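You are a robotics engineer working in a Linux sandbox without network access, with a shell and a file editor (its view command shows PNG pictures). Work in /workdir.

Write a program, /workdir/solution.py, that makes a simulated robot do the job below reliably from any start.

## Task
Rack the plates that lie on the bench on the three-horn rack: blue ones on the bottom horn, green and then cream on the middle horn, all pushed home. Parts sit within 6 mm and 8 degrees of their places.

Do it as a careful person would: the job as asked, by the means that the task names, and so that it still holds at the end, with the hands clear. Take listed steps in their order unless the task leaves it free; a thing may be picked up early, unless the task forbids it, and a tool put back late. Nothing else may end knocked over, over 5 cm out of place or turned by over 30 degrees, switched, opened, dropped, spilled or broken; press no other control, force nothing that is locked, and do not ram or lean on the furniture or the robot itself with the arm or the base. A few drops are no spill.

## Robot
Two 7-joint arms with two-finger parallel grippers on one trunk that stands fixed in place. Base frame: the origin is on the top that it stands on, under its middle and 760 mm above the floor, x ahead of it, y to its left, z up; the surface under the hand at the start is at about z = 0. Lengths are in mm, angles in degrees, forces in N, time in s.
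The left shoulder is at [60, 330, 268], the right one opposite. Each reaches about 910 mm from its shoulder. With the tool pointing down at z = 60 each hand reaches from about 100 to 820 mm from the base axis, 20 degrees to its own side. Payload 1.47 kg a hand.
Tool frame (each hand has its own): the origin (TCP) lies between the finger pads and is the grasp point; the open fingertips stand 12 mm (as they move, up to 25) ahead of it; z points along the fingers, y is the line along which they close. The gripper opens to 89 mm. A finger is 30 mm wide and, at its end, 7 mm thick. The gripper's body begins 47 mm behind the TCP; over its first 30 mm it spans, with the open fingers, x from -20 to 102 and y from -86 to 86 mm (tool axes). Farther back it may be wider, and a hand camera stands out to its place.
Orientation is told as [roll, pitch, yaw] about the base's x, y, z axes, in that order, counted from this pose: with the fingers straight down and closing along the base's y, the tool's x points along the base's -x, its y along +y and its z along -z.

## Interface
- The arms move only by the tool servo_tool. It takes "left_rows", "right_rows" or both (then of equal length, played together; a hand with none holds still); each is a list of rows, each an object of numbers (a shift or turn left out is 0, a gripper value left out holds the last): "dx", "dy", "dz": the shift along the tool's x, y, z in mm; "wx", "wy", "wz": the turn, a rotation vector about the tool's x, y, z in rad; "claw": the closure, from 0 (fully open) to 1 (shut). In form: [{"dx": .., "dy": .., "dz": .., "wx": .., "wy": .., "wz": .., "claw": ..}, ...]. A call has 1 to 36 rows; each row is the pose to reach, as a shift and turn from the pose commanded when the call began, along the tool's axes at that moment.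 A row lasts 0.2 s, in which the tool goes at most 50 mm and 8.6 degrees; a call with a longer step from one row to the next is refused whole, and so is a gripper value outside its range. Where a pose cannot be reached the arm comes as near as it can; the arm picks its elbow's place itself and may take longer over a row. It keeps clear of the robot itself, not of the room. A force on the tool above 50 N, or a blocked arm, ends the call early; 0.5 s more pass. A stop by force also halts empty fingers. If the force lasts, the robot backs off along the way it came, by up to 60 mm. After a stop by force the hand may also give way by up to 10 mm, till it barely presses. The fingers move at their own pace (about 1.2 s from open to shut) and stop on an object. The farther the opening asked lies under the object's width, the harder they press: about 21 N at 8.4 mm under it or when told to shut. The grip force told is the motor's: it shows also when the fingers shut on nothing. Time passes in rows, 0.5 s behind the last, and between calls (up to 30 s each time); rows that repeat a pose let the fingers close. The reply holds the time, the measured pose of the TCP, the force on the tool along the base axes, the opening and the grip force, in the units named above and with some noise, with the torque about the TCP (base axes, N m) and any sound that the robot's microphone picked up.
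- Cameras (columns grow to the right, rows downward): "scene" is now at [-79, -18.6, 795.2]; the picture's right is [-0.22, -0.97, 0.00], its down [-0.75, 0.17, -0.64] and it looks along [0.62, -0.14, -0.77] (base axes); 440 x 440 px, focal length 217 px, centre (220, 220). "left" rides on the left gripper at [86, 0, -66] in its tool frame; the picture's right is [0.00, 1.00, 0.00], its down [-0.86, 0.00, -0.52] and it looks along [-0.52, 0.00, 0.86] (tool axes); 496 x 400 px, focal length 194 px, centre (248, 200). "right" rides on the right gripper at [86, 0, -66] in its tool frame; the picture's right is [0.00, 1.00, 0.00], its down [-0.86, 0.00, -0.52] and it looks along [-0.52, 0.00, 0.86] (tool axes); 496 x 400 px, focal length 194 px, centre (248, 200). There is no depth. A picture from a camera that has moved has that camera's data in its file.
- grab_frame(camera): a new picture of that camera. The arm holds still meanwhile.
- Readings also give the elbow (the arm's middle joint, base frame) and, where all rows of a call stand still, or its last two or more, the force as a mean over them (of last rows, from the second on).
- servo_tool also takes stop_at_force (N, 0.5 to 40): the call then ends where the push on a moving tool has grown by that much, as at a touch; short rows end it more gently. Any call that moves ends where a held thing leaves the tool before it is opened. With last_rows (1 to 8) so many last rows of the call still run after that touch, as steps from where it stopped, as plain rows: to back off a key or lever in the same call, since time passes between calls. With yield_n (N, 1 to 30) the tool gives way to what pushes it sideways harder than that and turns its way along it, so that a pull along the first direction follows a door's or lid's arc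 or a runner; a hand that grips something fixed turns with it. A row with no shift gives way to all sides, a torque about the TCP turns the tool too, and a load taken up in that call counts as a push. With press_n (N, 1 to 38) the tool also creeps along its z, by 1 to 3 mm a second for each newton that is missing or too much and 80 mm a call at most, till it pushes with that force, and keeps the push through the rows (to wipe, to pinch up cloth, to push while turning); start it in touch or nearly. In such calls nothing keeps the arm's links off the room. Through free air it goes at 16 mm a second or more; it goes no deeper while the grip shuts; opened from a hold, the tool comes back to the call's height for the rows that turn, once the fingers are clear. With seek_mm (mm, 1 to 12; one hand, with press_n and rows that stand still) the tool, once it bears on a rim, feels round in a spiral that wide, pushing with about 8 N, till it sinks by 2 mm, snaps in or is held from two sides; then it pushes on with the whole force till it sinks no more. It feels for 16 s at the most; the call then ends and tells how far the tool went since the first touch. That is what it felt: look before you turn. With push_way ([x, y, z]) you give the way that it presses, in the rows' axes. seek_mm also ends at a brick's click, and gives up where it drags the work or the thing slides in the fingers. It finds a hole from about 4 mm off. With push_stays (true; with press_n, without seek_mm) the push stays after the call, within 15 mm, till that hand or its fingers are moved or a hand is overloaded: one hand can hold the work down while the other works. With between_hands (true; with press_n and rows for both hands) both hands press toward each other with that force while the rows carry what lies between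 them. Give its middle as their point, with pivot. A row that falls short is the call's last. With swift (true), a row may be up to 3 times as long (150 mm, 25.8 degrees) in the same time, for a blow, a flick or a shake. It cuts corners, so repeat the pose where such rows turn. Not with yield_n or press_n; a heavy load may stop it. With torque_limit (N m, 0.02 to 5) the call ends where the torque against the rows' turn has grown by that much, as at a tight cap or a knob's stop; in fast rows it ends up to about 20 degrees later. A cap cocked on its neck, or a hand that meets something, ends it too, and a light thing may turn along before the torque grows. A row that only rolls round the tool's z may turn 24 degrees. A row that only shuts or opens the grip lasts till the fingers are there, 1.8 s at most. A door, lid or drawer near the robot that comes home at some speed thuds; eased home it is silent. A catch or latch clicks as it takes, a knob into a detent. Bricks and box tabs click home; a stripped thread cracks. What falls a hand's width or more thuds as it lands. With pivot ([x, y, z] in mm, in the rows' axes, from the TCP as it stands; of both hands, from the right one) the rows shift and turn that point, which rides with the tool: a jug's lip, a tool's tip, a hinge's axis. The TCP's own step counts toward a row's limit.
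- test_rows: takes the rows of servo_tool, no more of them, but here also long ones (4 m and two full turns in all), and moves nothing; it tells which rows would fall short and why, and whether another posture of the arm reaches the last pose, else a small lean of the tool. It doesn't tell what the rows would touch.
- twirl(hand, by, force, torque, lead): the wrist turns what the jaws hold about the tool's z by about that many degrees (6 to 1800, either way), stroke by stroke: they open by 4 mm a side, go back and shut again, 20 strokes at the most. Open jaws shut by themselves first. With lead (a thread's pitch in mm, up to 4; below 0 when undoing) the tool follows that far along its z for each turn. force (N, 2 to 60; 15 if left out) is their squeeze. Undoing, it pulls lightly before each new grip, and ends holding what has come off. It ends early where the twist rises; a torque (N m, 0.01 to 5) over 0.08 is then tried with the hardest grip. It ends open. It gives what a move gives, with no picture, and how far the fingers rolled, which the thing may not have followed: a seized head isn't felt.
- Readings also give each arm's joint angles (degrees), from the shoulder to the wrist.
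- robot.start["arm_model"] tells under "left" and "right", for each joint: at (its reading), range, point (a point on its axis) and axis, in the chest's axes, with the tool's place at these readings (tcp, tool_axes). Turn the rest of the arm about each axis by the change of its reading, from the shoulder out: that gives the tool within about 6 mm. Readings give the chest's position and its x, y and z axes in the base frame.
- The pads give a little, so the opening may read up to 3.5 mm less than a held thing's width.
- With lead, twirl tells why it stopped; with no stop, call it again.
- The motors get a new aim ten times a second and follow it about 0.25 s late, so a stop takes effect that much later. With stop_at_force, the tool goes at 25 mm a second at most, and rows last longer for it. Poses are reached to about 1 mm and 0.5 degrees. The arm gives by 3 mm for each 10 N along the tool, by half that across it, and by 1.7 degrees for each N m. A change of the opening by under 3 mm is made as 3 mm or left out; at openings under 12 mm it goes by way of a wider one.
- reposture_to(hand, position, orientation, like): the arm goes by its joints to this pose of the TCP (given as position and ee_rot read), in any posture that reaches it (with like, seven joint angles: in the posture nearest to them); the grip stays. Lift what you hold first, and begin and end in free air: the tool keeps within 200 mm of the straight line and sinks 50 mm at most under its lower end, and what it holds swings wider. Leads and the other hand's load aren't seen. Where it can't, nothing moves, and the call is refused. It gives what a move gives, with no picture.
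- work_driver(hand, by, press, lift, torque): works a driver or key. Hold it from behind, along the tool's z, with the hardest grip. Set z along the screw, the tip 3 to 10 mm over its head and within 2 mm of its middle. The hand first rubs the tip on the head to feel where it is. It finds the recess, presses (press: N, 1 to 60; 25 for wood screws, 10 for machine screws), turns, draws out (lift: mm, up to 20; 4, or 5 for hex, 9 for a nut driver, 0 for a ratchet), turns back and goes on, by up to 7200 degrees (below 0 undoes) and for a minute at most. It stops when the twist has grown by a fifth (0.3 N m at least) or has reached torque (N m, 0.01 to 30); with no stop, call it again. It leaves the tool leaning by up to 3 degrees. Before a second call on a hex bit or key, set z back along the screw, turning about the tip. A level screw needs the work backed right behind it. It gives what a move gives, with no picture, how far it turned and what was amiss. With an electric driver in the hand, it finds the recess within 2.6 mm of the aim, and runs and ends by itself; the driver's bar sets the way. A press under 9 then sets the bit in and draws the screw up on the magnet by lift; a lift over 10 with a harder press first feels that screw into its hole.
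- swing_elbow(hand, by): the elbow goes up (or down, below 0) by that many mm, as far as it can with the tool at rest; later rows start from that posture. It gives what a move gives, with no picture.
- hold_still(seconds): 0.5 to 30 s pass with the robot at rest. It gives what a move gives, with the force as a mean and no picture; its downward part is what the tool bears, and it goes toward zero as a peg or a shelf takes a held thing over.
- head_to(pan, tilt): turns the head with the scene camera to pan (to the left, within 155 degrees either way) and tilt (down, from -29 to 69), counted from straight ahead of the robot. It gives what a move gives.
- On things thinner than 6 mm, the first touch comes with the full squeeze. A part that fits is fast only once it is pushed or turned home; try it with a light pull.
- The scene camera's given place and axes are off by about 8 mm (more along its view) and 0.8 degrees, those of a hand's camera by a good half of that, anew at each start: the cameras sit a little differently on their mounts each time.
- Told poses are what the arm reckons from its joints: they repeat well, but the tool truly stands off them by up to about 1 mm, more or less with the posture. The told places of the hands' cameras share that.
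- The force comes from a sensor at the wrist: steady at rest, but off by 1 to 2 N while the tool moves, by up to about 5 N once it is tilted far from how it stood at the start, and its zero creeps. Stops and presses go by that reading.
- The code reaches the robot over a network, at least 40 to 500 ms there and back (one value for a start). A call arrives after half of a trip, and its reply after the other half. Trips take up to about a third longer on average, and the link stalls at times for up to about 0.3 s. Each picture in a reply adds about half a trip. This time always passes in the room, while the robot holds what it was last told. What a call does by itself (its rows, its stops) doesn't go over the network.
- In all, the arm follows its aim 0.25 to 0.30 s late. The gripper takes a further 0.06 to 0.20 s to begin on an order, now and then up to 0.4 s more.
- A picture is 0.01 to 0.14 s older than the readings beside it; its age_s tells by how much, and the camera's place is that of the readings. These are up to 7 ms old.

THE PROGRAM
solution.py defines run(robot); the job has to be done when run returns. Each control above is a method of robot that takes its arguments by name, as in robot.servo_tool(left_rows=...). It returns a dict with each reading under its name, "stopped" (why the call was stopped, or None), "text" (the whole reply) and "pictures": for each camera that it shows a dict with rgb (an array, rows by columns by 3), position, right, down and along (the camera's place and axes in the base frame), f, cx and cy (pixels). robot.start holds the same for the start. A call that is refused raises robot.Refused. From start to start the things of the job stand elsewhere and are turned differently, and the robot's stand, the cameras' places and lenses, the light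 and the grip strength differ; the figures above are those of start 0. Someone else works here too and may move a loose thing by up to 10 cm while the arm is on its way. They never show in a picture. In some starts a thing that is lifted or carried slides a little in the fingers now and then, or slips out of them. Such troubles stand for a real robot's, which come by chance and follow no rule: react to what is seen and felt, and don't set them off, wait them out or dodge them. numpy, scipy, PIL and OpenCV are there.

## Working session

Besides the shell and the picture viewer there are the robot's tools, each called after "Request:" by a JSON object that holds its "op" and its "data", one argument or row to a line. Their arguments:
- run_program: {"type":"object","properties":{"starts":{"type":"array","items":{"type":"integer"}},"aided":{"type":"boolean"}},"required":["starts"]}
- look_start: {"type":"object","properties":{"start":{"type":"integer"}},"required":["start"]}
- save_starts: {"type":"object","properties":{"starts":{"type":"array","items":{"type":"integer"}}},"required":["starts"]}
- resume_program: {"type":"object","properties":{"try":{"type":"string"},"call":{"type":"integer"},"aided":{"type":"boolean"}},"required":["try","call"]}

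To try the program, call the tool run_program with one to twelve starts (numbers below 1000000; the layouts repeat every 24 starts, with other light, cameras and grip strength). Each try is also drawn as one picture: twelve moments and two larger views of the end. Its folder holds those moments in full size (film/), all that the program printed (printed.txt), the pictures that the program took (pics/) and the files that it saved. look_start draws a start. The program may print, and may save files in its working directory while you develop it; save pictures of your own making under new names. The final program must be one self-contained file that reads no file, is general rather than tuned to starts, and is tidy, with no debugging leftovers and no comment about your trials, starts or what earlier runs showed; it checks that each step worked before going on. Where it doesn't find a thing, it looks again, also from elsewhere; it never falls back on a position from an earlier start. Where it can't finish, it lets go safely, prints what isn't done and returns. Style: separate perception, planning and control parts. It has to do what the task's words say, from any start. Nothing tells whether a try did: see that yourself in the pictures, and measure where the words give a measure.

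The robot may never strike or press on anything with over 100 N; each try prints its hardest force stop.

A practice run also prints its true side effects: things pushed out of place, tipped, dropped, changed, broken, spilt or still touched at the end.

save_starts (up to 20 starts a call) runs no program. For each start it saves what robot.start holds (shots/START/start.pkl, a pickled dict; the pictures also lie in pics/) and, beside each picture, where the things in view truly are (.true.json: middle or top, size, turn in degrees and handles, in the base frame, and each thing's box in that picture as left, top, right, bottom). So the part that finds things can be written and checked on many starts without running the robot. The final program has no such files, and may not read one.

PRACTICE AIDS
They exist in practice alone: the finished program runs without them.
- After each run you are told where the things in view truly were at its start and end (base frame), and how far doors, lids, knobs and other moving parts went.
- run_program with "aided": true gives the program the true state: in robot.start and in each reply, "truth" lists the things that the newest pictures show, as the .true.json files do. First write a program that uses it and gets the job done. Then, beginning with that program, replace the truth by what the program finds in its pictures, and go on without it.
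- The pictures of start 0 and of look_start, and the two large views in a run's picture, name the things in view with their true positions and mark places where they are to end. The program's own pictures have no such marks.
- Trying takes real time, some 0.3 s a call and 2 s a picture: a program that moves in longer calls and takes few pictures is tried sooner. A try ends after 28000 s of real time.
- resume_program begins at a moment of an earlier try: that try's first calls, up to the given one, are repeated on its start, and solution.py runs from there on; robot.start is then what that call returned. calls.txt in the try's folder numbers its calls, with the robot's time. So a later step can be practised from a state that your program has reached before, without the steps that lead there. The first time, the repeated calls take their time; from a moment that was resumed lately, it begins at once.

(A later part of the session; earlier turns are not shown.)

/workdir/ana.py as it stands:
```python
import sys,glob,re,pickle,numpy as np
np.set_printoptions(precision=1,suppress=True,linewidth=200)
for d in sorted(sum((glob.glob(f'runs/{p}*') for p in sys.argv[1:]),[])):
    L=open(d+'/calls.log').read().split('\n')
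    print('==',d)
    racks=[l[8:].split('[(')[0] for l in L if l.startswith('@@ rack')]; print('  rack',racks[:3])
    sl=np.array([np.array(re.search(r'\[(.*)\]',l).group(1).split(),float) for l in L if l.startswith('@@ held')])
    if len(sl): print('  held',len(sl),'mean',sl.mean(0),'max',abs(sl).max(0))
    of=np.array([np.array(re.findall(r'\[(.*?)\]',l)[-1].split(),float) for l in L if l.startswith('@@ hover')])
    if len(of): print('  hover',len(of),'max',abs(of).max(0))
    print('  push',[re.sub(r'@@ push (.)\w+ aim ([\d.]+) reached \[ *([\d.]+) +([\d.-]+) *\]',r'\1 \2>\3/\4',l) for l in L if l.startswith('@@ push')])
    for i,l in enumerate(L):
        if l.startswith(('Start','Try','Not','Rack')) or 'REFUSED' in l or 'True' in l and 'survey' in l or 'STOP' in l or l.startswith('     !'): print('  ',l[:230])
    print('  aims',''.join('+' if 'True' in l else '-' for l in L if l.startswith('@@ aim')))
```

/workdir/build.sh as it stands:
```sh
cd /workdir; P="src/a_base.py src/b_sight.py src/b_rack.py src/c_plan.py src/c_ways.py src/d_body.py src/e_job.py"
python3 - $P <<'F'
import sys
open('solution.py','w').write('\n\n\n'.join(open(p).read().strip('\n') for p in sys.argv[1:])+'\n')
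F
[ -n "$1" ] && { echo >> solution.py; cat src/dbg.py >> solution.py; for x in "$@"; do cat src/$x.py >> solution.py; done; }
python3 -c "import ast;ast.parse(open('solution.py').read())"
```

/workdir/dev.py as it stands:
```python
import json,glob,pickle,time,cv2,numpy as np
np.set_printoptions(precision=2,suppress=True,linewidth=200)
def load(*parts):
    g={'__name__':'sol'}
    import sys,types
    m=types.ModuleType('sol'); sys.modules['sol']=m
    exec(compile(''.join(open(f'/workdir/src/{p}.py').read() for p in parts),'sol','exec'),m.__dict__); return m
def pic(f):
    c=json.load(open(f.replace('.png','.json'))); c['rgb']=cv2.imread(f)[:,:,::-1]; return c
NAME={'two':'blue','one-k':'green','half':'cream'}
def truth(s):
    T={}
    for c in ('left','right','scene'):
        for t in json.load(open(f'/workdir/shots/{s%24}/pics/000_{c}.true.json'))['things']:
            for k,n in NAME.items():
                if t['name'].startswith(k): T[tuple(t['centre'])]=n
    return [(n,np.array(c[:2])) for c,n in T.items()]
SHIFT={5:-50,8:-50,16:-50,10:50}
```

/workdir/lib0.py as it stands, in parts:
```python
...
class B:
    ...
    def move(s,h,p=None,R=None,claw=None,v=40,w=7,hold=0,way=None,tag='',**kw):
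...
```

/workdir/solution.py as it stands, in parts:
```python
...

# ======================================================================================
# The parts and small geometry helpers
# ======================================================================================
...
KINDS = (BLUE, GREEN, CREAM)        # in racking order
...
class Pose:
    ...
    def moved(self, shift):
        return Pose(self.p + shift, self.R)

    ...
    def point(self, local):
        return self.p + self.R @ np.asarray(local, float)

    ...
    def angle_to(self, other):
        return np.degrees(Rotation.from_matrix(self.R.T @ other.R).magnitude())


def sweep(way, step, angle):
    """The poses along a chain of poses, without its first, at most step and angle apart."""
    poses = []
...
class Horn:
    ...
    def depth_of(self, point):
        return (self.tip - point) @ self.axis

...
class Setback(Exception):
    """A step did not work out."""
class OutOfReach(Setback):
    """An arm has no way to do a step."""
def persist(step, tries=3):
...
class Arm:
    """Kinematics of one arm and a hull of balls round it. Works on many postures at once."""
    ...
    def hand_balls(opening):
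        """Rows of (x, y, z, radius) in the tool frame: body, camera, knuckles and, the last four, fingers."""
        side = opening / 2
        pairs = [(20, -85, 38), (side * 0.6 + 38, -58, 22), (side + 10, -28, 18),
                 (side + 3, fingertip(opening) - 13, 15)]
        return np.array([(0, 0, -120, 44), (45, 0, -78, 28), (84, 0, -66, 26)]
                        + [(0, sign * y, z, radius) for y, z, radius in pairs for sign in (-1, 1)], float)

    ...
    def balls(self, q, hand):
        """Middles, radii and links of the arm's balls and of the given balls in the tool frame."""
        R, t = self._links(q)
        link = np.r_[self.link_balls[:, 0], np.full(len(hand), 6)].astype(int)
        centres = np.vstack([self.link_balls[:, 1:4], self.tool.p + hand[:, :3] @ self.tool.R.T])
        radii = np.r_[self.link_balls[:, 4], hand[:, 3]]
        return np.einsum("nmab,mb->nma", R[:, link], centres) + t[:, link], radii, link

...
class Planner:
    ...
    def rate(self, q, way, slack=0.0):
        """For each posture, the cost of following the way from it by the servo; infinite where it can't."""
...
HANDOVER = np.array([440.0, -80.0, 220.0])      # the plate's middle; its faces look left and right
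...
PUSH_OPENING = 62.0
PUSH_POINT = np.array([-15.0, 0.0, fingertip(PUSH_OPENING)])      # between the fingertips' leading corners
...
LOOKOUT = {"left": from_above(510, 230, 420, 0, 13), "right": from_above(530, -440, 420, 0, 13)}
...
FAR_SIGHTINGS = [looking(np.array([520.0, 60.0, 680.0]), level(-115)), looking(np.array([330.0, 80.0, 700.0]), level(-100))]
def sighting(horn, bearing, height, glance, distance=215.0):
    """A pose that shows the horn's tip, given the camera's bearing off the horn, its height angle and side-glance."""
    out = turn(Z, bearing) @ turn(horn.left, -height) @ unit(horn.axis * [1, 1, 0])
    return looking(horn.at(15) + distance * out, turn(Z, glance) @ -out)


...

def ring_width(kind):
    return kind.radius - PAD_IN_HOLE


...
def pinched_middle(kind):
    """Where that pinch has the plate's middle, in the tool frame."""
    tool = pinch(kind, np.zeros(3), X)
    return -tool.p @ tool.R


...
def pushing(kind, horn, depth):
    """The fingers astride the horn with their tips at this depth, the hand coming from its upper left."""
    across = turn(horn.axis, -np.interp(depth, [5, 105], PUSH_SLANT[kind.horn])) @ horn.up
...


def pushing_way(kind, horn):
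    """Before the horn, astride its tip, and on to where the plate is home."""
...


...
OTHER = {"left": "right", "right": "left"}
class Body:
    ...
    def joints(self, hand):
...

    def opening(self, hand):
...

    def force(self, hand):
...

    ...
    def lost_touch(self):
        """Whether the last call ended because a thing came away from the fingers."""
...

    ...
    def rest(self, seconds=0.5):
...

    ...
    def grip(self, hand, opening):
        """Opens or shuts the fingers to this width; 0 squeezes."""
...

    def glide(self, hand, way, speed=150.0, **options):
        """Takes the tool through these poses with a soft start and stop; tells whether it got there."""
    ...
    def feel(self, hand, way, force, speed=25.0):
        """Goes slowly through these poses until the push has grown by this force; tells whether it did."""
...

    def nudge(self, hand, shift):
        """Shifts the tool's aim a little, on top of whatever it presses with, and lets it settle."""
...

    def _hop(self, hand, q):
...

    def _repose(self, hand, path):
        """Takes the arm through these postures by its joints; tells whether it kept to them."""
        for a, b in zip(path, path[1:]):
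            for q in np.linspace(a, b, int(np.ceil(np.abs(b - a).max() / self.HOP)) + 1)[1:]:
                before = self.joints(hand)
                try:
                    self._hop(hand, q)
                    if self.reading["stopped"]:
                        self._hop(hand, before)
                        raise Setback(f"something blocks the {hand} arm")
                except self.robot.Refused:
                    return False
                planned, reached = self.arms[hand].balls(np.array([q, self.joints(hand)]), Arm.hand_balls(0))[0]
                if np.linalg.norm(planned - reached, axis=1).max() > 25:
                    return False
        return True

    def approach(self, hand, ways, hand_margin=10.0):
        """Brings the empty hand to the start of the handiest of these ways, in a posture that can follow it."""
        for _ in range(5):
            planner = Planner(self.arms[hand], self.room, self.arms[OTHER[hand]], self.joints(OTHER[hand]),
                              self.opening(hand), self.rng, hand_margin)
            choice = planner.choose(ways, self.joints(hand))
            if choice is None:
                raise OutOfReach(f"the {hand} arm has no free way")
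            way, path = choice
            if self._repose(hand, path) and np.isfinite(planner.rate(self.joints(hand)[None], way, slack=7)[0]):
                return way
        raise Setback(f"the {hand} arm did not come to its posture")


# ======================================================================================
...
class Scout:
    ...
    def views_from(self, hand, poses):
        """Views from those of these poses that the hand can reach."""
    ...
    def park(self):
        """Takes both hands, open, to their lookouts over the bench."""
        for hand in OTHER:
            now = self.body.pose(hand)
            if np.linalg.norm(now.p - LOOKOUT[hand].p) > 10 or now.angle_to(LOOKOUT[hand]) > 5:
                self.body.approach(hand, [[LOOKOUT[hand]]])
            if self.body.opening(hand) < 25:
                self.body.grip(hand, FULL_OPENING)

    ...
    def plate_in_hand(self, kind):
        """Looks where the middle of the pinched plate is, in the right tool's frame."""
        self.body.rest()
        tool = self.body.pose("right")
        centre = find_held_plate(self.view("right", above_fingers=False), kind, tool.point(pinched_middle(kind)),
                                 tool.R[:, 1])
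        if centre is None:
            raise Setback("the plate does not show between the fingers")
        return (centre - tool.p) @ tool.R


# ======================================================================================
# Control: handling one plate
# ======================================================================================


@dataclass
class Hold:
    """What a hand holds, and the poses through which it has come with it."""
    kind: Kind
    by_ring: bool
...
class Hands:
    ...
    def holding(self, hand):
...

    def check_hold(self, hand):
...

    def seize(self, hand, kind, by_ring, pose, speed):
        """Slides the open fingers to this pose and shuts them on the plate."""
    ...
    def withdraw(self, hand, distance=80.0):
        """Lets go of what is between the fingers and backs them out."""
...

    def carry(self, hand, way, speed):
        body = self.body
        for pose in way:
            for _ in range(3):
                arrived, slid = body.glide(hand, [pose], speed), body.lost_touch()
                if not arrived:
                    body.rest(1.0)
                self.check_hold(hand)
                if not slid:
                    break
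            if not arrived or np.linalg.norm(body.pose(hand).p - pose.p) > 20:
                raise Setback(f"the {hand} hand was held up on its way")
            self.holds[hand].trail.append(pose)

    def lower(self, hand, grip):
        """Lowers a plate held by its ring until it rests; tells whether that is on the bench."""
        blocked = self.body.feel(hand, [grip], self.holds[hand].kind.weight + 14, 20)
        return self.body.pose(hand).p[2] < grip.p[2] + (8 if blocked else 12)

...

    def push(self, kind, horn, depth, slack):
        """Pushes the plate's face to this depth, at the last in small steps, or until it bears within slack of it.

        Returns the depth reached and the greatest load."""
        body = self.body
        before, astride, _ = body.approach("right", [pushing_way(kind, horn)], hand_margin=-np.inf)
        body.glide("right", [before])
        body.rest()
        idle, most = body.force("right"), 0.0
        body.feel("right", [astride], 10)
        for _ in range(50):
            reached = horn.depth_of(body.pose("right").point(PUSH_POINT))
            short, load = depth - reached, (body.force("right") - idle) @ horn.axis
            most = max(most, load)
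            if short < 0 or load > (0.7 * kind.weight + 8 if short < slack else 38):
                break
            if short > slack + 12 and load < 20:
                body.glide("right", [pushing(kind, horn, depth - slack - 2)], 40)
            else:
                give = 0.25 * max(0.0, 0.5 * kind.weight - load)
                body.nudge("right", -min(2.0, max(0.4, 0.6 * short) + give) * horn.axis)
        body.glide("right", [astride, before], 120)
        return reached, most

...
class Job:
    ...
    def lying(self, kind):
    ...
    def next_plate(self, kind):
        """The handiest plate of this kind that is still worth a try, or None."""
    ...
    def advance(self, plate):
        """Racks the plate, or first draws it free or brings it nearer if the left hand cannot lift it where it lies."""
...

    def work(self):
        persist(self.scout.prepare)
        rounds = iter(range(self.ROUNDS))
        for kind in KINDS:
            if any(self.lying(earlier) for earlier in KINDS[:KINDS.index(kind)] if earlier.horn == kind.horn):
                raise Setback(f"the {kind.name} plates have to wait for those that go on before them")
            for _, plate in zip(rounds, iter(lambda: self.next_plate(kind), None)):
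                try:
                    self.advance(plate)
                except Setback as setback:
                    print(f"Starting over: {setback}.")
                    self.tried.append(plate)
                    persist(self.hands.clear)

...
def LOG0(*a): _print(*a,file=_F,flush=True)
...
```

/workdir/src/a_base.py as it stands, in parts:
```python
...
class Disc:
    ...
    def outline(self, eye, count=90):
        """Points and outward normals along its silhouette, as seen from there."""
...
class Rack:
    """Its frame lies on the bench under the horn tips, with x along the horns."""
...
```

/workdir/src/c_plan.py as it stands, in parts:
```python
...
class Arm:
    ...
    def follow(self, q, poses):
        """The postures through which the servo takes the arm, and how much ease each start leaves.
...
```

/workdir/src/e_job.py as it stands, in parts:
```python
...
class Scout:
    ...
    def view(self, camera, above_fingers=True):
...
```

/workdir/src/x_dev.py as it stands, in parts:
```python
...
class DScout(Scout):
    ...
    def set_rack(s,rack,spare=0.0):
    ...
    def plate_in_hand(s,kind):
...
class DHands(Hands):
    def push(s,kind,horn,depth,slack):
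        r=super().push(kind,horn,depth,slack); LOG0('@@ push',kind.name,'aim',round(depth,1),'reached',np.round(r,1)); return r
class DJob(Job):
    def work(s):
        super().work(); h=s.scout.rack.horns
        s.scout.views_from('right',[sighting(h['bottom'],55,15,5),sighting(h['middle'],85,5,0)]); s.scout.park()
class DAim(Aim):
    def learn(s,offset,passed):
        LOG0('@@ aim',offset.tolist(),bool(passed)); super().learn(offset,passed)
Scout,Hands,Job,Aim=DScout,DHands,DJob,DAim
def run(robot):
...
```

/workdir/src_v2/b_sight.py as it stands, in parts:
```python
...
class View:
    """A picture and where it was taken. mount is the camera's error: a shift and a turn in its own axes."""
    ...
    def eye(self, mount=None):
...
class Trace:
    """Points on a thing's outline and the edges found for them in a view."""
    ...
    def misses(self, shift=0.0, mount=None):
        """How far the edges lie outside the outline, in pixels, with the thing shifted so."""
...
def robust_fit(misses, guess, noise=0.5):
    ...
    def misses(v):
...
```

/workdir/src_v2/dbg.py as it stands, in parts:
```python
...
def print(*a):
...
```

View /workdir/runs/037_start104/film.png

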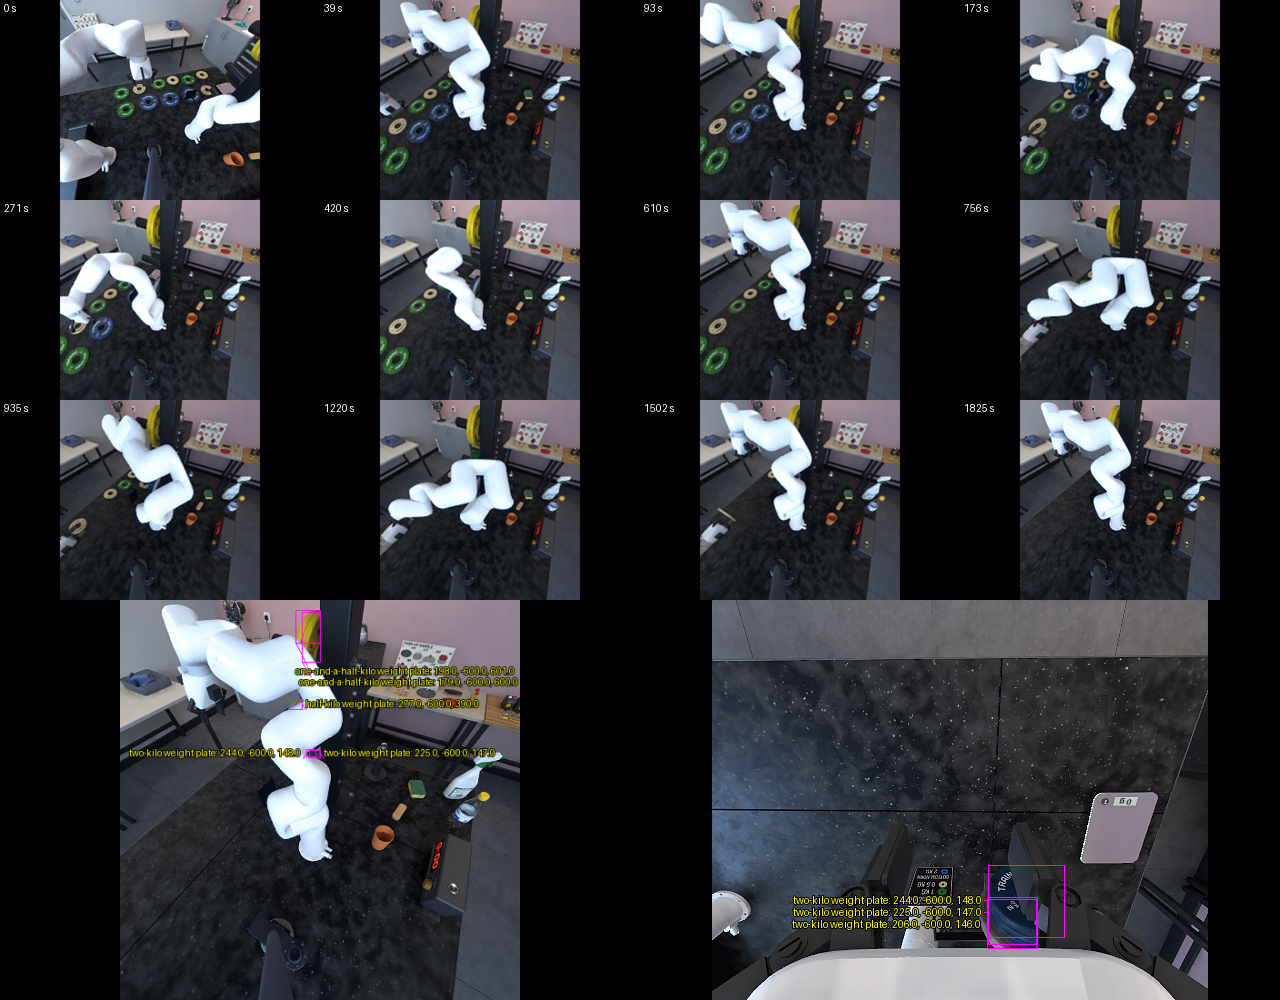

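```bash
cd /workdir && cat > endpics.py <<'F'
import sys,glob,cv2,numpy as np
rows=[]
for d in sorted(sum((glob.glob(f'runs/{p}*') for p in sys.argv[1:]),[])):
    f=sorted(glob.glob(d+'/pics/*_right.png'),key=lambda s:int(s.split('/')[-1].split('_')[0]))[-2:]
    im=np.hstack([cv2.imread(x)[20:270,130:400] for x in f]); cv2.putText(im,d.split('start')[1],(4,18),0,.6,(0,255,255),2); rows.append(im)
while len(rows)%3: rows.append(rows[0]*0)
cv2.imwrite('/tmp/end.png',np.vstack([np.hstack(rows[i:i+3]) for i in range(0,len(rows),3)]))
F
python3 endpics.py 037; f=runs/037_start123/calls.log; n=$(grep -n "Trying again" $f | head -1 | cut -d: -f1); sed -n "$((n-16)),$((n+14))p" $f | grep -v grab_frame | sed 's/F\[.*g[0-9.]*\/[0-9.]* //' | cut -c1-150; n=$(grep -n "reached \[70.7 31.3" $f | cut -d: -f1); sed -n "$((n-14)),$((n))p" $f | sed 's/q\[.*\] / /' | cut -c1-170
```

```text
  #281 hold_ r t533.2 p[529.6,-440.1,420.0] e[-0.1,12.9,179.7] q[-10,-8,-4,98,3,78,-14]  
  #283 repos l t535.4 p[492.8,155.8,419.2] e[-3.2,5.9,-135.8] q[-11,2,37,84,-8,96,70]  
  #284 repos l t537.2 p[496.6,91.3,419.1] e[0.2,2.7,178.8] q[-8,6,40,80,-5,93,31]  
  #285 repos l t539.0 p[492.1,24.9,419.7] e[3.5,6.3,134.6] q[1,10,37,76,-2,90,-8]  
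  #286 repos l t540.7 p[480.3,-40.8,420.3] e[-0.1,12.9,90.0] q[10,15,33,72,2,87,-48]  
  #287 hold_ r t542.0 p[529.6,-440.1,420.1] e[-0.1,12.9,179.7] q[-10,-8,-4,98,3,78,-14]  
  #289 repos l t544.1 p[514.3,89.5,421.1] e[-1.5,10.3,134.2] q[3,1,24,87,2,82,-18]  
  #290 repos l t545.7 p[510.2,230.8,419.5] e[0.2,13.0,-179.7] q[-5,-13,16,102,1,77,11]  
  #291 repos r t547.6 p[526.3,-413.7,416.6] e[-0.8,10.2,-135.9] q[-8,-3,-6,91,9,88,-59]  
  #292 repos r t549.5 p[520.3,-379.6,420.0] e[0.2,12.9,-90.0] q[-7,2,-6,84,13,97,-102]  
  #293 repos r t551.0 p[520.2,-380.0,420.0] e[0.2,12.9,-90.2] q[-7,2,-6,84,13,97,-102]  
  #294 repos r t552.8 p[520.2,-380.0,420.0] e[0.2,12.9,-90.2] q[-7,2,-6,84,13,97,-102]  
  #295 repos r t554.6 p[520.2,-379.9,420.0] e[0.2,12.9,-90.2] q[-7,2,-6,84,13,97,-102]  
  #296 repos r t556.2 p[520.2,-379.9,420.0] e[0.2,12.9,-90.2] q[-7,2,-6,84,13,97,-102]  
Trying again: the right arm did not come to its posture.
  #297 repos r t558.1 p[526.8,-412.0,417.9] e[0.0,9.7,-135.8] q[-8,-3,-6,91,8,87,-58]  
  #298 repos r t559.9 p[529.7,-440.0,420.1] e[-0.1,13.1,-179.9] q[-17,-8,2,98,4,78,-16]  
  #301 repos l t562.7 p[494.8,221.0,416.7] e[-0.4,8.8,-135.7] q[-7,-8,23,95,-5,88,60]  
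  #302 repos l t564.6 p[480.3,219.8,420.6] e[0.0,12.9,-90.0] q[-7,-3,28,88,-11,99,109]  
  #303 hold_ r t565.9 p[529.7,-439.8,420.1] e[-0.1,13.1,-179.8] q[-17,-8,2,98,4,78,-16]  
  #305 repos l t568.2 p[492.3,155.9,417.0] e[-3.6,5.9,-136.0] q[-4,2,30,84,-8,96,70]  
  #306 repos l t570.0 p[496.2,89.6,415.8] e[-0.4,2.6,179.2] q[-1,6,33,80,-5,93,31]  
  #307 repos l t571.8 p[492.3,23.8,417.4] e[3.2,5.7,134.3] q[6,10,32,76,-1,90,-9]  
  #308 repos l t573.5 p[480.6,-40.6,420.3] e[0.1,13.0,90.1] q[12,15,32,72,2,87,-48]  
  #309 hold_ r t574.8 p[529.7,-439.9,420.1] e[-0.1,13.1,-179.8] q[-17,-8,2,98,4,78,-16]  
  #718 servo1 r t1391.8 p[440.9,-577.1,411.0] e[58.3,-7.1,164.2] F[1.2,-1.1,0.3] T[0.12,0.12,-0.21] g62.3/0.0   
  #719 hold_ r t1393.0 p[441.7,-576.7,410.7] e[58.7,-6.8,164.2] F[1.3,-1.1,0.4] T[0.13,0.12,-0.22] g62.3/0.0   
  #720 servo11 r t1396.0 p[391.0,-578.0,407.8] e[58.4,-7.1,164.2] F[1.3,-0.9,0.3] T[0.1,0.12,-0.21] g62.3/0.1  {'stop_at_force': 10.0} 
  #721 servo10 r t1399.4 p[340.1,-575.6,406.7] e[58.7,-7.3,166.0] F[23.1,-3.7,0.0] T[0.11,0.18,0.3] g62.3/5.3   
  #722 servo4 r t1401.0 p[339.9,-575.5,406.8] e[58.7,-7.2,166.2] F[26.0,-5.1,0.7] T[0.13,0.15,0.35] g62.3/6.0   
  #723 servo4 r t1402.7 p[335.9,-575.6,407.2] e[58.8,-7.4,166.0] F[21.9,-3.9,1.0] T[0.12,0.26,0.31] g61.6/3.3   
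  #724 servo4 r t1404.3 p[335.7,-575.5,407.3] e[58.7,-7.3,166.2] F[25.9,-5.2,0.2] T[0.15,0.19,0.37] g61.6/3.4   
  #725 servo4 r t1405.9 p[332.7,-575.5,407.0] e[58.8,-7.4,166.2] F[25.2,-5.1,0.8] T[0.14,0.25,0.38] g61.2/2.1   
  #726 servo4 r t1407.5 p[332.6,-575.4,407.0] e[58.8,-7.3,166.4] F[27.7,-4.7,0.3] T[0.11,0.19,0.44] g61.2/3.3   
  #727 servo4 r t1409.1 p[329.6,-575.1,407.2] e[58.9,-7.6,166.5] F[26.3,-3.5,0.2] T[0.11,0.35,0.49] g60.9/2.3   
  #728 servo4 r t1410.7 p[329.4,-575.0,407.2] e[58.8,-7.4,166.8] F[31.1,-7.0,-0.3] T[0.13,0.25,0.63] g60.9/1.9   
  #729 servo4 r t1412.3 p[329.3,-575.0,407.3] e[58.8,-7.3,166.9] F[32.8,-6.6,-0.9] T[0.1,0.24,0.63] g60.9/2.3   
  #730 servo4 r t1413.9 p[325.1,-574.9,407.2] e[58.9,-7.5,166.6] F[28.6,-6.2,0.1] T[0.08,0.29,0.57] g60.9/1.9   
  #731 servo8 r t1416.3 p[430.1,-585.3,409.0] e[58.2,-7.2,161.9] F[1.2,-1.1,0.5] T[0.14,0.1,-0.2] g62.6/0.0   
@@ push cream aim 69.2 reached [70.7 31.3]
```

View /tmp/end.png

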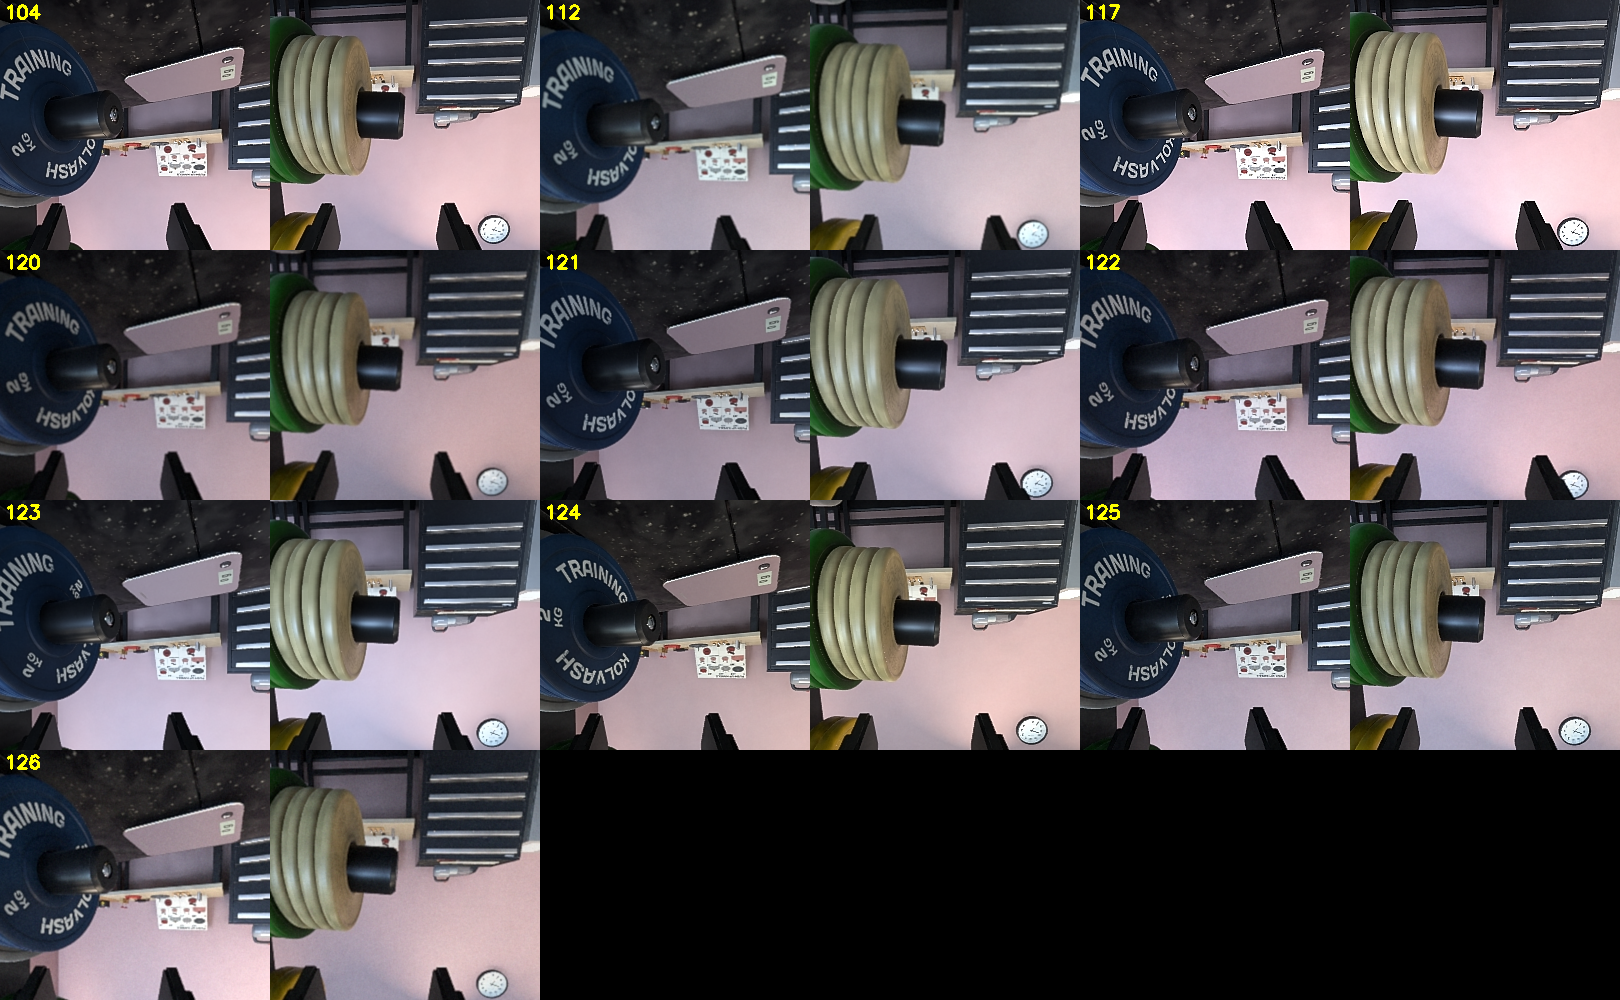

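```bash
cd /workdir && cat > t29.py <<'F'
from dev import *
import re
m=load('a_base','b_sight','b_rack')
arr=lambda s:np.array(re.split('[ ,]+',s.strip()),float)
def racked_face(view, kind, horn, depth):
    for reach in (14, 7, 3, 2):
        points, normals = horn.load(depth, depth + kind.thickness, kind.radius).outline(view.eye().p, 240)
        front = (normals @ horn.axis > 0.2)
        trace = m.Trace.follow(view, points[front], normals[front], reach, lambda change: -change @ kind.hue, 2.0)
        v = m.robust_fit(lambda v: np.r_[trace.misses(-v[0] * horn.axis), v / 100], np.zeros(1), reach / 6)
        ag=np.sum(np.abs(trace.misses(-v[0]*horn.axis))<1.5)/max(30,trace.sought)
        depth += v[0]
    return round(depth,1), round(ag,2), trace.sought
for d in sorted(glob.glob('runs/037_*')+glob.glob('runs/031_*')):
    L=open(d+'/calls.log').read().split('\n')
    if 'Racked 3 blue, 4 green, 4 cream.' not in L: continue
    g=re.match(r'@@ rack \[(.*?)\] (\S+) (.*)',[l for l in L if l.startswith('@@ rack')][-1]); rack=m.Rack(arr(g.group(1))[:2],float(g.group(2))); seats=eval(g.group(3))
    mount=pickle.load(open(d+'/log.pkl','rb'))[-1]['mount']
    f=sorted(glob.glob(d+'/pics/*_right.png'),key=lambda s:int(s.split('/')[-1].split('_')[0]))[-2:]
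    out=[]
    for x,kind,seat in zip(f,(m.BLUE,m.CREAM),seats):
        v=m.View(pic(x),mount); out.append((seat[1],[tuple(map(float,racked_face(v,kind,rack.horns[kind.horn],seat[1]+o)[:2])) for o in (0,-8,8)]))
    print(d[-3:],*out)
F
python3 t29.py
```

```text
109 (74.1, [(74.8, 0.6), (74.8, 0.6), (74.8, 0.6)]) (47.4, [(44.8, 0.69), (44.8, 0.69), (44.8, 0.69)])
110 (74.4, [(74.6, 0.77), (74.6, 0.77), (74.6, 0.78)]) (47.4, [(44.3, 0.72), (44.3, 0.72), (44.3, 0.72)])
111 (74.1, [(74.0, 0.54), (74.0, 0.54), (74.0, 0.54)]) (47.9, [(45.9, 0.7), (45.9, 0.7), (45.9, 0.7)])
113 (74.7, [(73.7, 0.63), (73.7, 0.63), (73.7, 0.63)]) (48.0, [(45.6, 0.74), (45.6, 0.74), (45.6, 0.74)])
114 (74.8, [(74.9, 0.49), (74.9, 0.49), (74.9, 0.49)]) (48.3, [(45.4, 0.68), (45.4, 0.68), (45.4, 0.68)])
115 (72.4, [(71.9, 0.79), (71.9, 0.79), (71.9, 0.79)]) (45.5, [(41.5, 0.72), (41.5, 0.72), (41.5, 0.72)])
116 (73.3, [(72.1, 0.55), (72.1, 0.55), (72.1, 0.55)]) (46.9, [(43.8, 0.71), (43.8, 0.71), (43.8, 0.71)])
t98 (73.5, [(73.8, 0.62), (73.7, 0.62), (73.8, 0.62)]) (47.0, [(43.9, 0.73), (43.9, 0.73), (43.9, 0.73)])
t99 (73.2, [(76.0, 0.75), (76.0, 0.75), (76.0, 0.75)]) (46.2, [(44.8, 0.7), (44.8, 0.7), (44.8, 0.7)])
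104 (72.5, [(71.9, 0.52), (71.9, 0.52), (71.9, 0.52)]) (45.8, [(42.5, 0.7), (42.5, 0.7), (42.5, 0.7)])
112 (74.2, [(74.1, 0.52), (74.1, 0.52), (74.1, 0.52)]) (47.8, [(45.3, 0.72), (45.3, 0.72), (45.3, 0.72)])
117 (73.4, [(73.8, 0.69), (73.8, 0.69), (73.8, 0.69)]) (46.6, [(44.3, 0.72), (44.3, 0.72), (44.3, 0.72)])
120 (72.3, [(73.5, 0.57), (73.5, 0.57), (73.5, 0.57)]) (45.8, [(43.7, 0.72), (43.7, 0.72), (43.7, 0.72)])
121 (74.0, [(74.9, 0.78), (74.9, 0.78), (74.9, 0.78)]) (47.4, [(44.8, 0.72), (44.8, 0.72), (44.8, 0.72)])
122 (75.6, [(75.3, 0.45), (75.3, 0.45), (75.3, 0.45)]) (49.4, [(46.0, 0.71), (46.0, 0.71), (46.0, 0.71)])
123 (73.6, [(73.5, 0.54), (73.5, 0.54), (73.5, 0.54)]) (46.8, [(43.4, 0.73), (43.4, 0.73), (43.4, 0.73)])
124 (73.5, [(73.8, 0.78), (73.8, 0.78), (73.8, 0.78)]) (46.8, [(43.2, 0.71), (43.2, 0.71), (43.2, 0.71)])
125 (72.2, [(72.1, 0.62), (72.1, 0.62), (72.1, 0.62)]) (45.8, [(42.5, 0.7), (42.5, 0.7), (42.5, 0.7)])
126 (74.1, [(73.0, 0.63), (73.0, 0.63), (73.0, 0.63)]) (47.6, [(45.1, 0.71), (45.1, 0.71), (45.1, 0.71)])
```

```bash
cd /workdir && cp solution.py sol_037_dev.py && python3 - <<'F'
def sub(p,old,new):
    s=open(p).read(); assert s.count(old)==1,(p,old,s.count(old)); open(p,'w').write(s.replace(old,new))
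def between(p,a,b,new):
    s=open(p).read(); i=s.index(a); j=s.index(b,i) if b else len(s); open(p,'w').write(s[:i]+new+s[j:])
A,B,W,D,E=('src/%s.py'%n for n in('a_base','b_rack','c_ways','d_body','e_job'))
sub(A,'''        return np.degrees(Rotation.from_matrix(self.R.T @ other.R).magnitude())
''','''        return np.degrees(Rotation.from_matrix(self.R.T @ other.R).magnitude())

    def is_at(self, other):
        return np.linalg.norm(self.p - other.p) < 10 and self.angle_to(other) < 5
''')
s=open(B).read().rstrip('\n')+'''


def find_stack_face(view, kind, horn):
    """How far behind the horn's tip the face of its outermost plate is; None if that does not show near its seat."""
    depth = horn.seat
    for reach in (14, 7, 3, 2):
        points, normals = horn.load(depth, depth + kind.thickness, kind.radius).outline(view.eye().p, 240)
        front = normals @ horn.axis > 0.2
        trace = Trace.follow(view, points[front], normals[front], reach, lambda change: -change @ kind.hue, 2.0)
        deeper, = robust_fit(lambda v: np.r_[trace.misses(-v * horn.axis), v / 100], np.zeros(1), reach / 6)
        depth += deeper
    agreement = np.sum(np.abs(trace.misses(-deeper * horn.axis)) < 1.5) / max(30, trace.sought)
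    return depth if agreement > 0.25 else None
'''; open(B,'w').write(s)
sub(W,'''def ring_width(kind):''','''def stack_sightings(kind, horn):
    angles = {"bottom": [(55, 15, 5), (25, 15, 30)], "middle": [(85, 5, 0), (30, 5, 25)]}
    return [sighting(horn, *each) for each in angles[kind.horn]]


def ring_width(kind):''')
between(D,'    def _repose(self','    def approach','''    def _repose(self, hand, path):
        """Takes the arm through these postures by its joints, as far as it keeps to them."""
        for a, b in zip(path, path[1:]):
            for q in np.linspace(a, b, int(np.ceil(np.abs(b - a).max() / self.HOP)) + 1)[1:]:
                before = self.joints(hand)
                try:
                    self._hop(hand, q)
                    if self.reading["stopped"]:
                        self._hop(hand, before)
                        raise Setback(f"something blocks the {hand} arm")
                except self.robot.Refused:
                    return
                planned, reached = self.arms[hand].balls(np.array([q, self.joints(hand)]), Arm.hand_balls(0))[0]
                if np.linalg.norm(planned - reached, axis=1).max() > 25:
                    return

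''')
between(D,'            if choice is None:',None,'''            if choice is None:
                break
            way, path = choice
            self._repose(hand, path)
            if self.pose(hand).is_at(way[0]) and np.isfinite(planner.rate(self.joints(hand)[None], way, slack=7)[0]):
                return way
        raise OutOfReach(f"the {hand} arm has no free way")
''')
sub(E,'''            now = self.body.pose(hand)
            if np.linalg.norm(now.p - LOOKOUT[hand].p) > 10 or now.angle_to(LOOKOUT[hand]) > 5:
''','''            if not self.body.pose(hand).is_at(LOOKOUT[hand]):
''')
sub(E,'''        return (centre - tool.p) @ tool.R
''','''        return (centre - tool.p) @ tool.R

    def sees_home(self, kind):
        """Looks whether the outermost plate on its horn, which is of this kind, sits at its place."""
        horn = self.rack.horns[kind.horn]
        for pose in stack_sightings(kind, horn):
            for view in self.views_from("right", [pose]):
                depth = find_stack_face(view, kind, horn)
                if depth is not None:
                    return depth > horn.seat - 5.5
        return False
''')
between(E,'    def carry(self','    def lower(self','''    def move(self, hand, pose, speed):
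        """Takes the held plate to this pose, and goes on if it only slides in the fingers."""
        body = self.body
        for _ in range(3):
            arrived, slid = body.glide(hand, [pose], speed), body.lost_touch()
            if not arrived:
                body.rest(1.0)
            self.check_hold(hand)
            if not slid:
                break
        if not arrived or np.linalg.norm(body.pose(hand).p - pose.p) > 20:
            raise Setback(f"the {hand} hand was held up on its way")

    def carry(self, hand, way, speed):
        for pose in way:
            self.move(hand, pose, speed)
            self.holds[hand].trail.append(pose)

    def carry_back(self, hand):
        """Takes the held plate back along its trail, all but the last stretch; returns where it was gripped."""
        trail = self.holds[hand].trail
        while len(trail) > 1:
            self.move(hand, trail[-1], 100)
            trail.pop()
        return trail[0]

''')
between(E,'    def push(self','# ======================================================================================\n# The job','''    def push(self, kind, horn, depth, slack, limit):
        """Pushes the plate's face to this depth, at the last in small steps.

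        It ends early where the plate bears within slack of that, or jams with the limit's force before. Returns the
        depth reached and the greatest load."""
        body = self.body
        if abs(body.opening("right") - PUSH_OPENING) > 3:
            body.grip("right", PUSH_OPENING)
        body.room.solids.append(horn.load(15, horn.seat, kind.radius))
        before, astride, _ = body.approach("right", [pushing_way(kind, horn)], hand_margin=-np.inf)
        body.glide("right", [before])
        body.rest()
        idle, most = body.force("right"), 0.0
        body.feel("right", [astride], 10)
        for _ in range(50):
            reached = horn.depth_of(body.pose("right").point(PUSH_POINT))
            short, load = depth - reached, (body.force("right") - idle) @ horn.axis
            most = max(most, load)
            if short < 0 or load > (0.7 * kind.weight + 8 if short < slack else limit):
                break
            if short > slack + 12 and load < 20:
                body.glide("right", [pushing(kind, horn, depth - slack - 2)], 40)
            else:
                give = 0.25 * max(0.0, 0.5 * kind.weight - load)
                body.nudge("right", -min(2.0, max(0.4, 0.6 * short) + give) * horn.axis)
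        body.glide("right", [astride, before], 120)
        return reached, most

    def push_home(self, kind, horn):
        """Pushes the plate along the horn; tells whether it came home.

        The first plate on a horn goes on until it bears, which tells where the others belong. These are brought to
        within a fraction of a millimetre of the stack, so that the hand does not squeeze it."""
        home = horn.seat - kind.thickness
        aim, slack, tolerance = (home - 0.3 - 0.45 * horn.count, 1.5, 1.5) if horn.count else (home + 8, 14.0, 12.0)
        greatest = 0.0
        for limit in (0.7 * kind.weight + 14, 38, 38):
            reached, load = persist(lambda: self.push(kind, horn, aim, slack, limit))
            greatest = max(greatest, load)
            if reached > aim - tolerance:
                break
        if greatest < 0.25 * kind.weight:
            raise Setback("the plate is not on the horn")
        horn.seat = home if horn.count and reached > aim - tolerance else reached
        horn.count += 1
        self.scout.set_rack(self.scout.rack)
        return reached > aim - tolerance

    # ---- back to the bench

    def hand_back(self):
        """The right hand brings its plate back to the handover, where the left takes it by its ring again."""
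        kind = self.holds["right"].kind
        if not self.holding("left"):
            if "left" in self.engaged:
                self.withdraw("left", 60)
            held = pinched_middle(kind)
            with suppress(Setback):
                held = self.scout.plate_in_hand(kind)
            take = self.carry_back("right")
            self.move("right", Pose(HANDOVER - take.R @ held, take.R), 100)
            self.body.rest()
            sag = self.body.pose("right").point(held) - HANDOVER
            self.seize("left", kind, True, self.presented[-1].moved(sag), 25)
            self.holds["left"].trail = self.presented
        self.withdraw("right", 110)

    def clear(self):
        """Lays down what the hands hold where it was taken from, and backs the fingers out."""
        self.body.rest(1.0)
        if self.holding("right") and not self.holds["right"].by_ring:
            self.hand_back()
        for hand in ("right", "left"):
            if self.holding(hand):
                self.lower(hand, self.carry_back(hand))
            if hand in self.engaged:
                self.withdraw(hand)

    def let_go(self):
        """Lowers whatever is still held until something bears it, and opens the hand."""
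        for hand in OTHER:
            if self.holding(hand):
                now = self.body.pose(hand)
                self.body.feel(hand, [now.moved(-now.p[2] * Z)], self.holds[hand].kind.weight + 6)
                self.withdraw(hand)


''')
between(E,'    def work(self):',None,'''    def inspect(self, kind):
        """Looks whether the plates of this kind have stayed home, and pushes them once more if not."""
        horn = self.scout.rack.horns[kind.horn]
        if not self.scout.sees_home(kind):
            with suppress(Setback):
                self.hands.push(kind, horn, horn.seat - 3.5, 1.5, 38)
            self.scout.set_rack(self.scout.rack)
            if not self.scout.sees_home(kind):
                self.faults.append(f"the {kind.name} plates are not seen to be home")

    def work(self):
        persist(self.scout.prepare)
        rounds = iter(range(self.ROUNDS))
        for kind in KINDS:
            if any(self.lying(earlier) for earlier in KINDS[:KINDS.index(kind)] if earlier.horn == kind.horn):
                raise Setback(f"the {kind.name} plates have to wait for those that go on before them")
            for _, plate in zip(rounds, iter(lambda: self.next_plate(kind), None)):
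                try:
                    self.advance(plate)
                except Setback as setback:
                    print(f"Starting over: {setback}.")
                    self.tried.append(plate)
                    persist(self.hands.clear)
            if self.racked[kind]:
                persist(lambda: self.inspect(kind))

    def finish(self):
        """Leaves the hands empty and clear, and tells what is done and what is not."""
        for step in (self.hands.clear, self.hands.let_go, self.scout.park):
            with suppress(Setback):
                step()
        self.faults += [f"{self.total[kind] - self.racked[kind]} of the {kind.name} plates not racked"
                        for kind in KINDS if self.racked[kind] < self.total[kind]]
        self.faults += [f"no {kind.name} plate was racked" for kind in KINDS if not self.total[kind]]
        counts = ", ".join(f"{self.racked[kind]} {kind.name}" for kind in KINDS)
        print(f"Racked {counts}." + "".join(f"\\nNot done: {fault}." for fault in self.faults))


def run(robot):
    job = Job(robot)
    try:
        job.work()
    except Setback as setback:
        job.faults.append(str(setback))
    job.finish()
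''')
X='src/x_dev.py'
sub(X,"def push(s,kind,horn,depth,slack):\n        r=super().push(kind,horn,depth,slack)","def push(s,kind,horn,depth,slack,limit):\n        r=super().push(kind,horn,depth,slack,limit)")
between(X,'class DJob','class DAim','''_fsf=find_stack_face
def find_stack_face(v,k,h):
    d=_fsf(v,k,h); LOG0('@@ face',k.name,d if d is None else round(d-h.seat,1)); return d
''')
sub(X,"Scout,Hands,Job,Aim=DScout,DHands,DJob,DAim","Scout,Hands,Aim=DScout,DHands,DAim")
F
cat >> ana.py <<'F'
    print('  faces',[l[8:] for l in L if l.startswith('@@ face')])
F
sed -i "s/or 'True' in l and 'survey' in l or 'STOP' in l or/or ('STOP' in l and \"'stop_at_force': 10.0\" not in l) or l.startswith('@@ FAULT') or/" ana.py
cat > src/x_fault.py <<'F'
# development only: injected faults, chosen by a hash of the start posture
FAULT={}
class FHands(Hands):
    count={}
    def due(s,name,kind):
        k=(name,kind.name); s.count[k]=s.count.get(k,0)+1
        hit=s.count[k] in FAULT.get(k,())
        if hit: LOG0('@@ FAULT',k,s.count[k])
        return hit
    def carry(s,hand,way,speed):
        kind=s.holds[hand].kind
        super().carry(hand,way,speed)
        tag={('left',150):'flat',('left',120):'upright',('right',130):'horn'}.get((hand,speed))
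        if tag and s.due(tag,kind):
            s.body.grip(hand,89); s.body.rest(2); s.body.grip(hand,0); s.check_hold(hand)
    def thread(s,kind,horn):
        if s.due('thread',kind): raise Setback('injected threading failure')
        super().thread(kind,horn)
    def present(s,plate,others):
        if s.due('moved',plate.kind): plate.xy=plate.xy+[-50,50]
        super().present(plate,others)
    def ferry(s,plate,others):
        if s.due('stack',plate.kind):
            global ferrying_track
            old=ferrying_track; o=min((o for o in others),key=lambda o:np.linalg.norm(o.xy-[470,60])); g=o.xy+[0,-0.75*(o.kind.radius+plate.kind.radius)]
            ferrying_track=lambda *a:[plate.xy,(plate.xy+g)/2,g]; s.lower=lambda h,gr:(Hands.lower(s,h,gr),True)[1]
            try: return super().ferry(plate,others)
            finally: ferrying_track=old; del s.lower
        super().ferry(plate,others)
class FScout(Scout):
    def rough_views(s):
        if FAULT.get('far'): return ([view] for view in s.views_from("left", FAR_SIGHTINGS))
        return super().rough_views()
Hands,Scout=FHands,FScout
PLANS=[{('thread','blue'):(1,),('thread','green'):(2,),('thread','cream'):(1,),('moved','blue'):(3,),'far':1},
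       {('flat','blue'):(1,),('flat','green'):(1,),('flat','cream'):(2,)},
       {('stack','blue'):(1,),('stack','green'):(1,),('stack','cream'):(1,),'far':1},
       {('upright','blue'):(2,),('upright','green'):(1,),('upright','cream'):(1,)}]
_run1=run
def run(robot):
    k=int(round(abs(robot.start['right_position'][2])*10))%len(PLANS); FAULT.update(PLANS[k]); print('plan',k); _run1(robot)
F
python3 - <<'F'
import pickle,glob
for s in range(1000,1040):
    z=pickle.load(open(f'/workdir/shots/{s}/start.pkl','rb'))['right_position'][2]; print(s,s%24,int(round(z*10))%4,end=' | ')
F
sh build.sh x_dev x_fault
```

```text
1000 16 3 | 1001 17 2 | 1002 18 1 | 1003 19 3 | 1004 20 2 | 1005 21 2 | 1006 22 1 | 1007 23 3 | 1008 0 0 | 1009 1 2 | 1010 2 1 | 1011 3 0 | 1012 4 2 | 1013 5 1 | 1014 6 1 | 1015 7 1 | 1016 8 1 | 1017 9 2 | 1018 10 0 | 1019 11 1 | 1020 12 1 | 1021 13 0 | 1022 14 2 | 1023 15 3 | 1024 16 1 | 1025 17 2 | 1026 18 1 | 1027 19 1 | 1028 20 0 | 1029 21 0 | 1030 22 3 | 1031 23 0 | 1032 0 1 | 1033 1 1 | 1034 2 0 | 1035 3 3 | 1036 4 0 | 1037 5 0 | 1038 6 0 | 1039 7 3 | 
```

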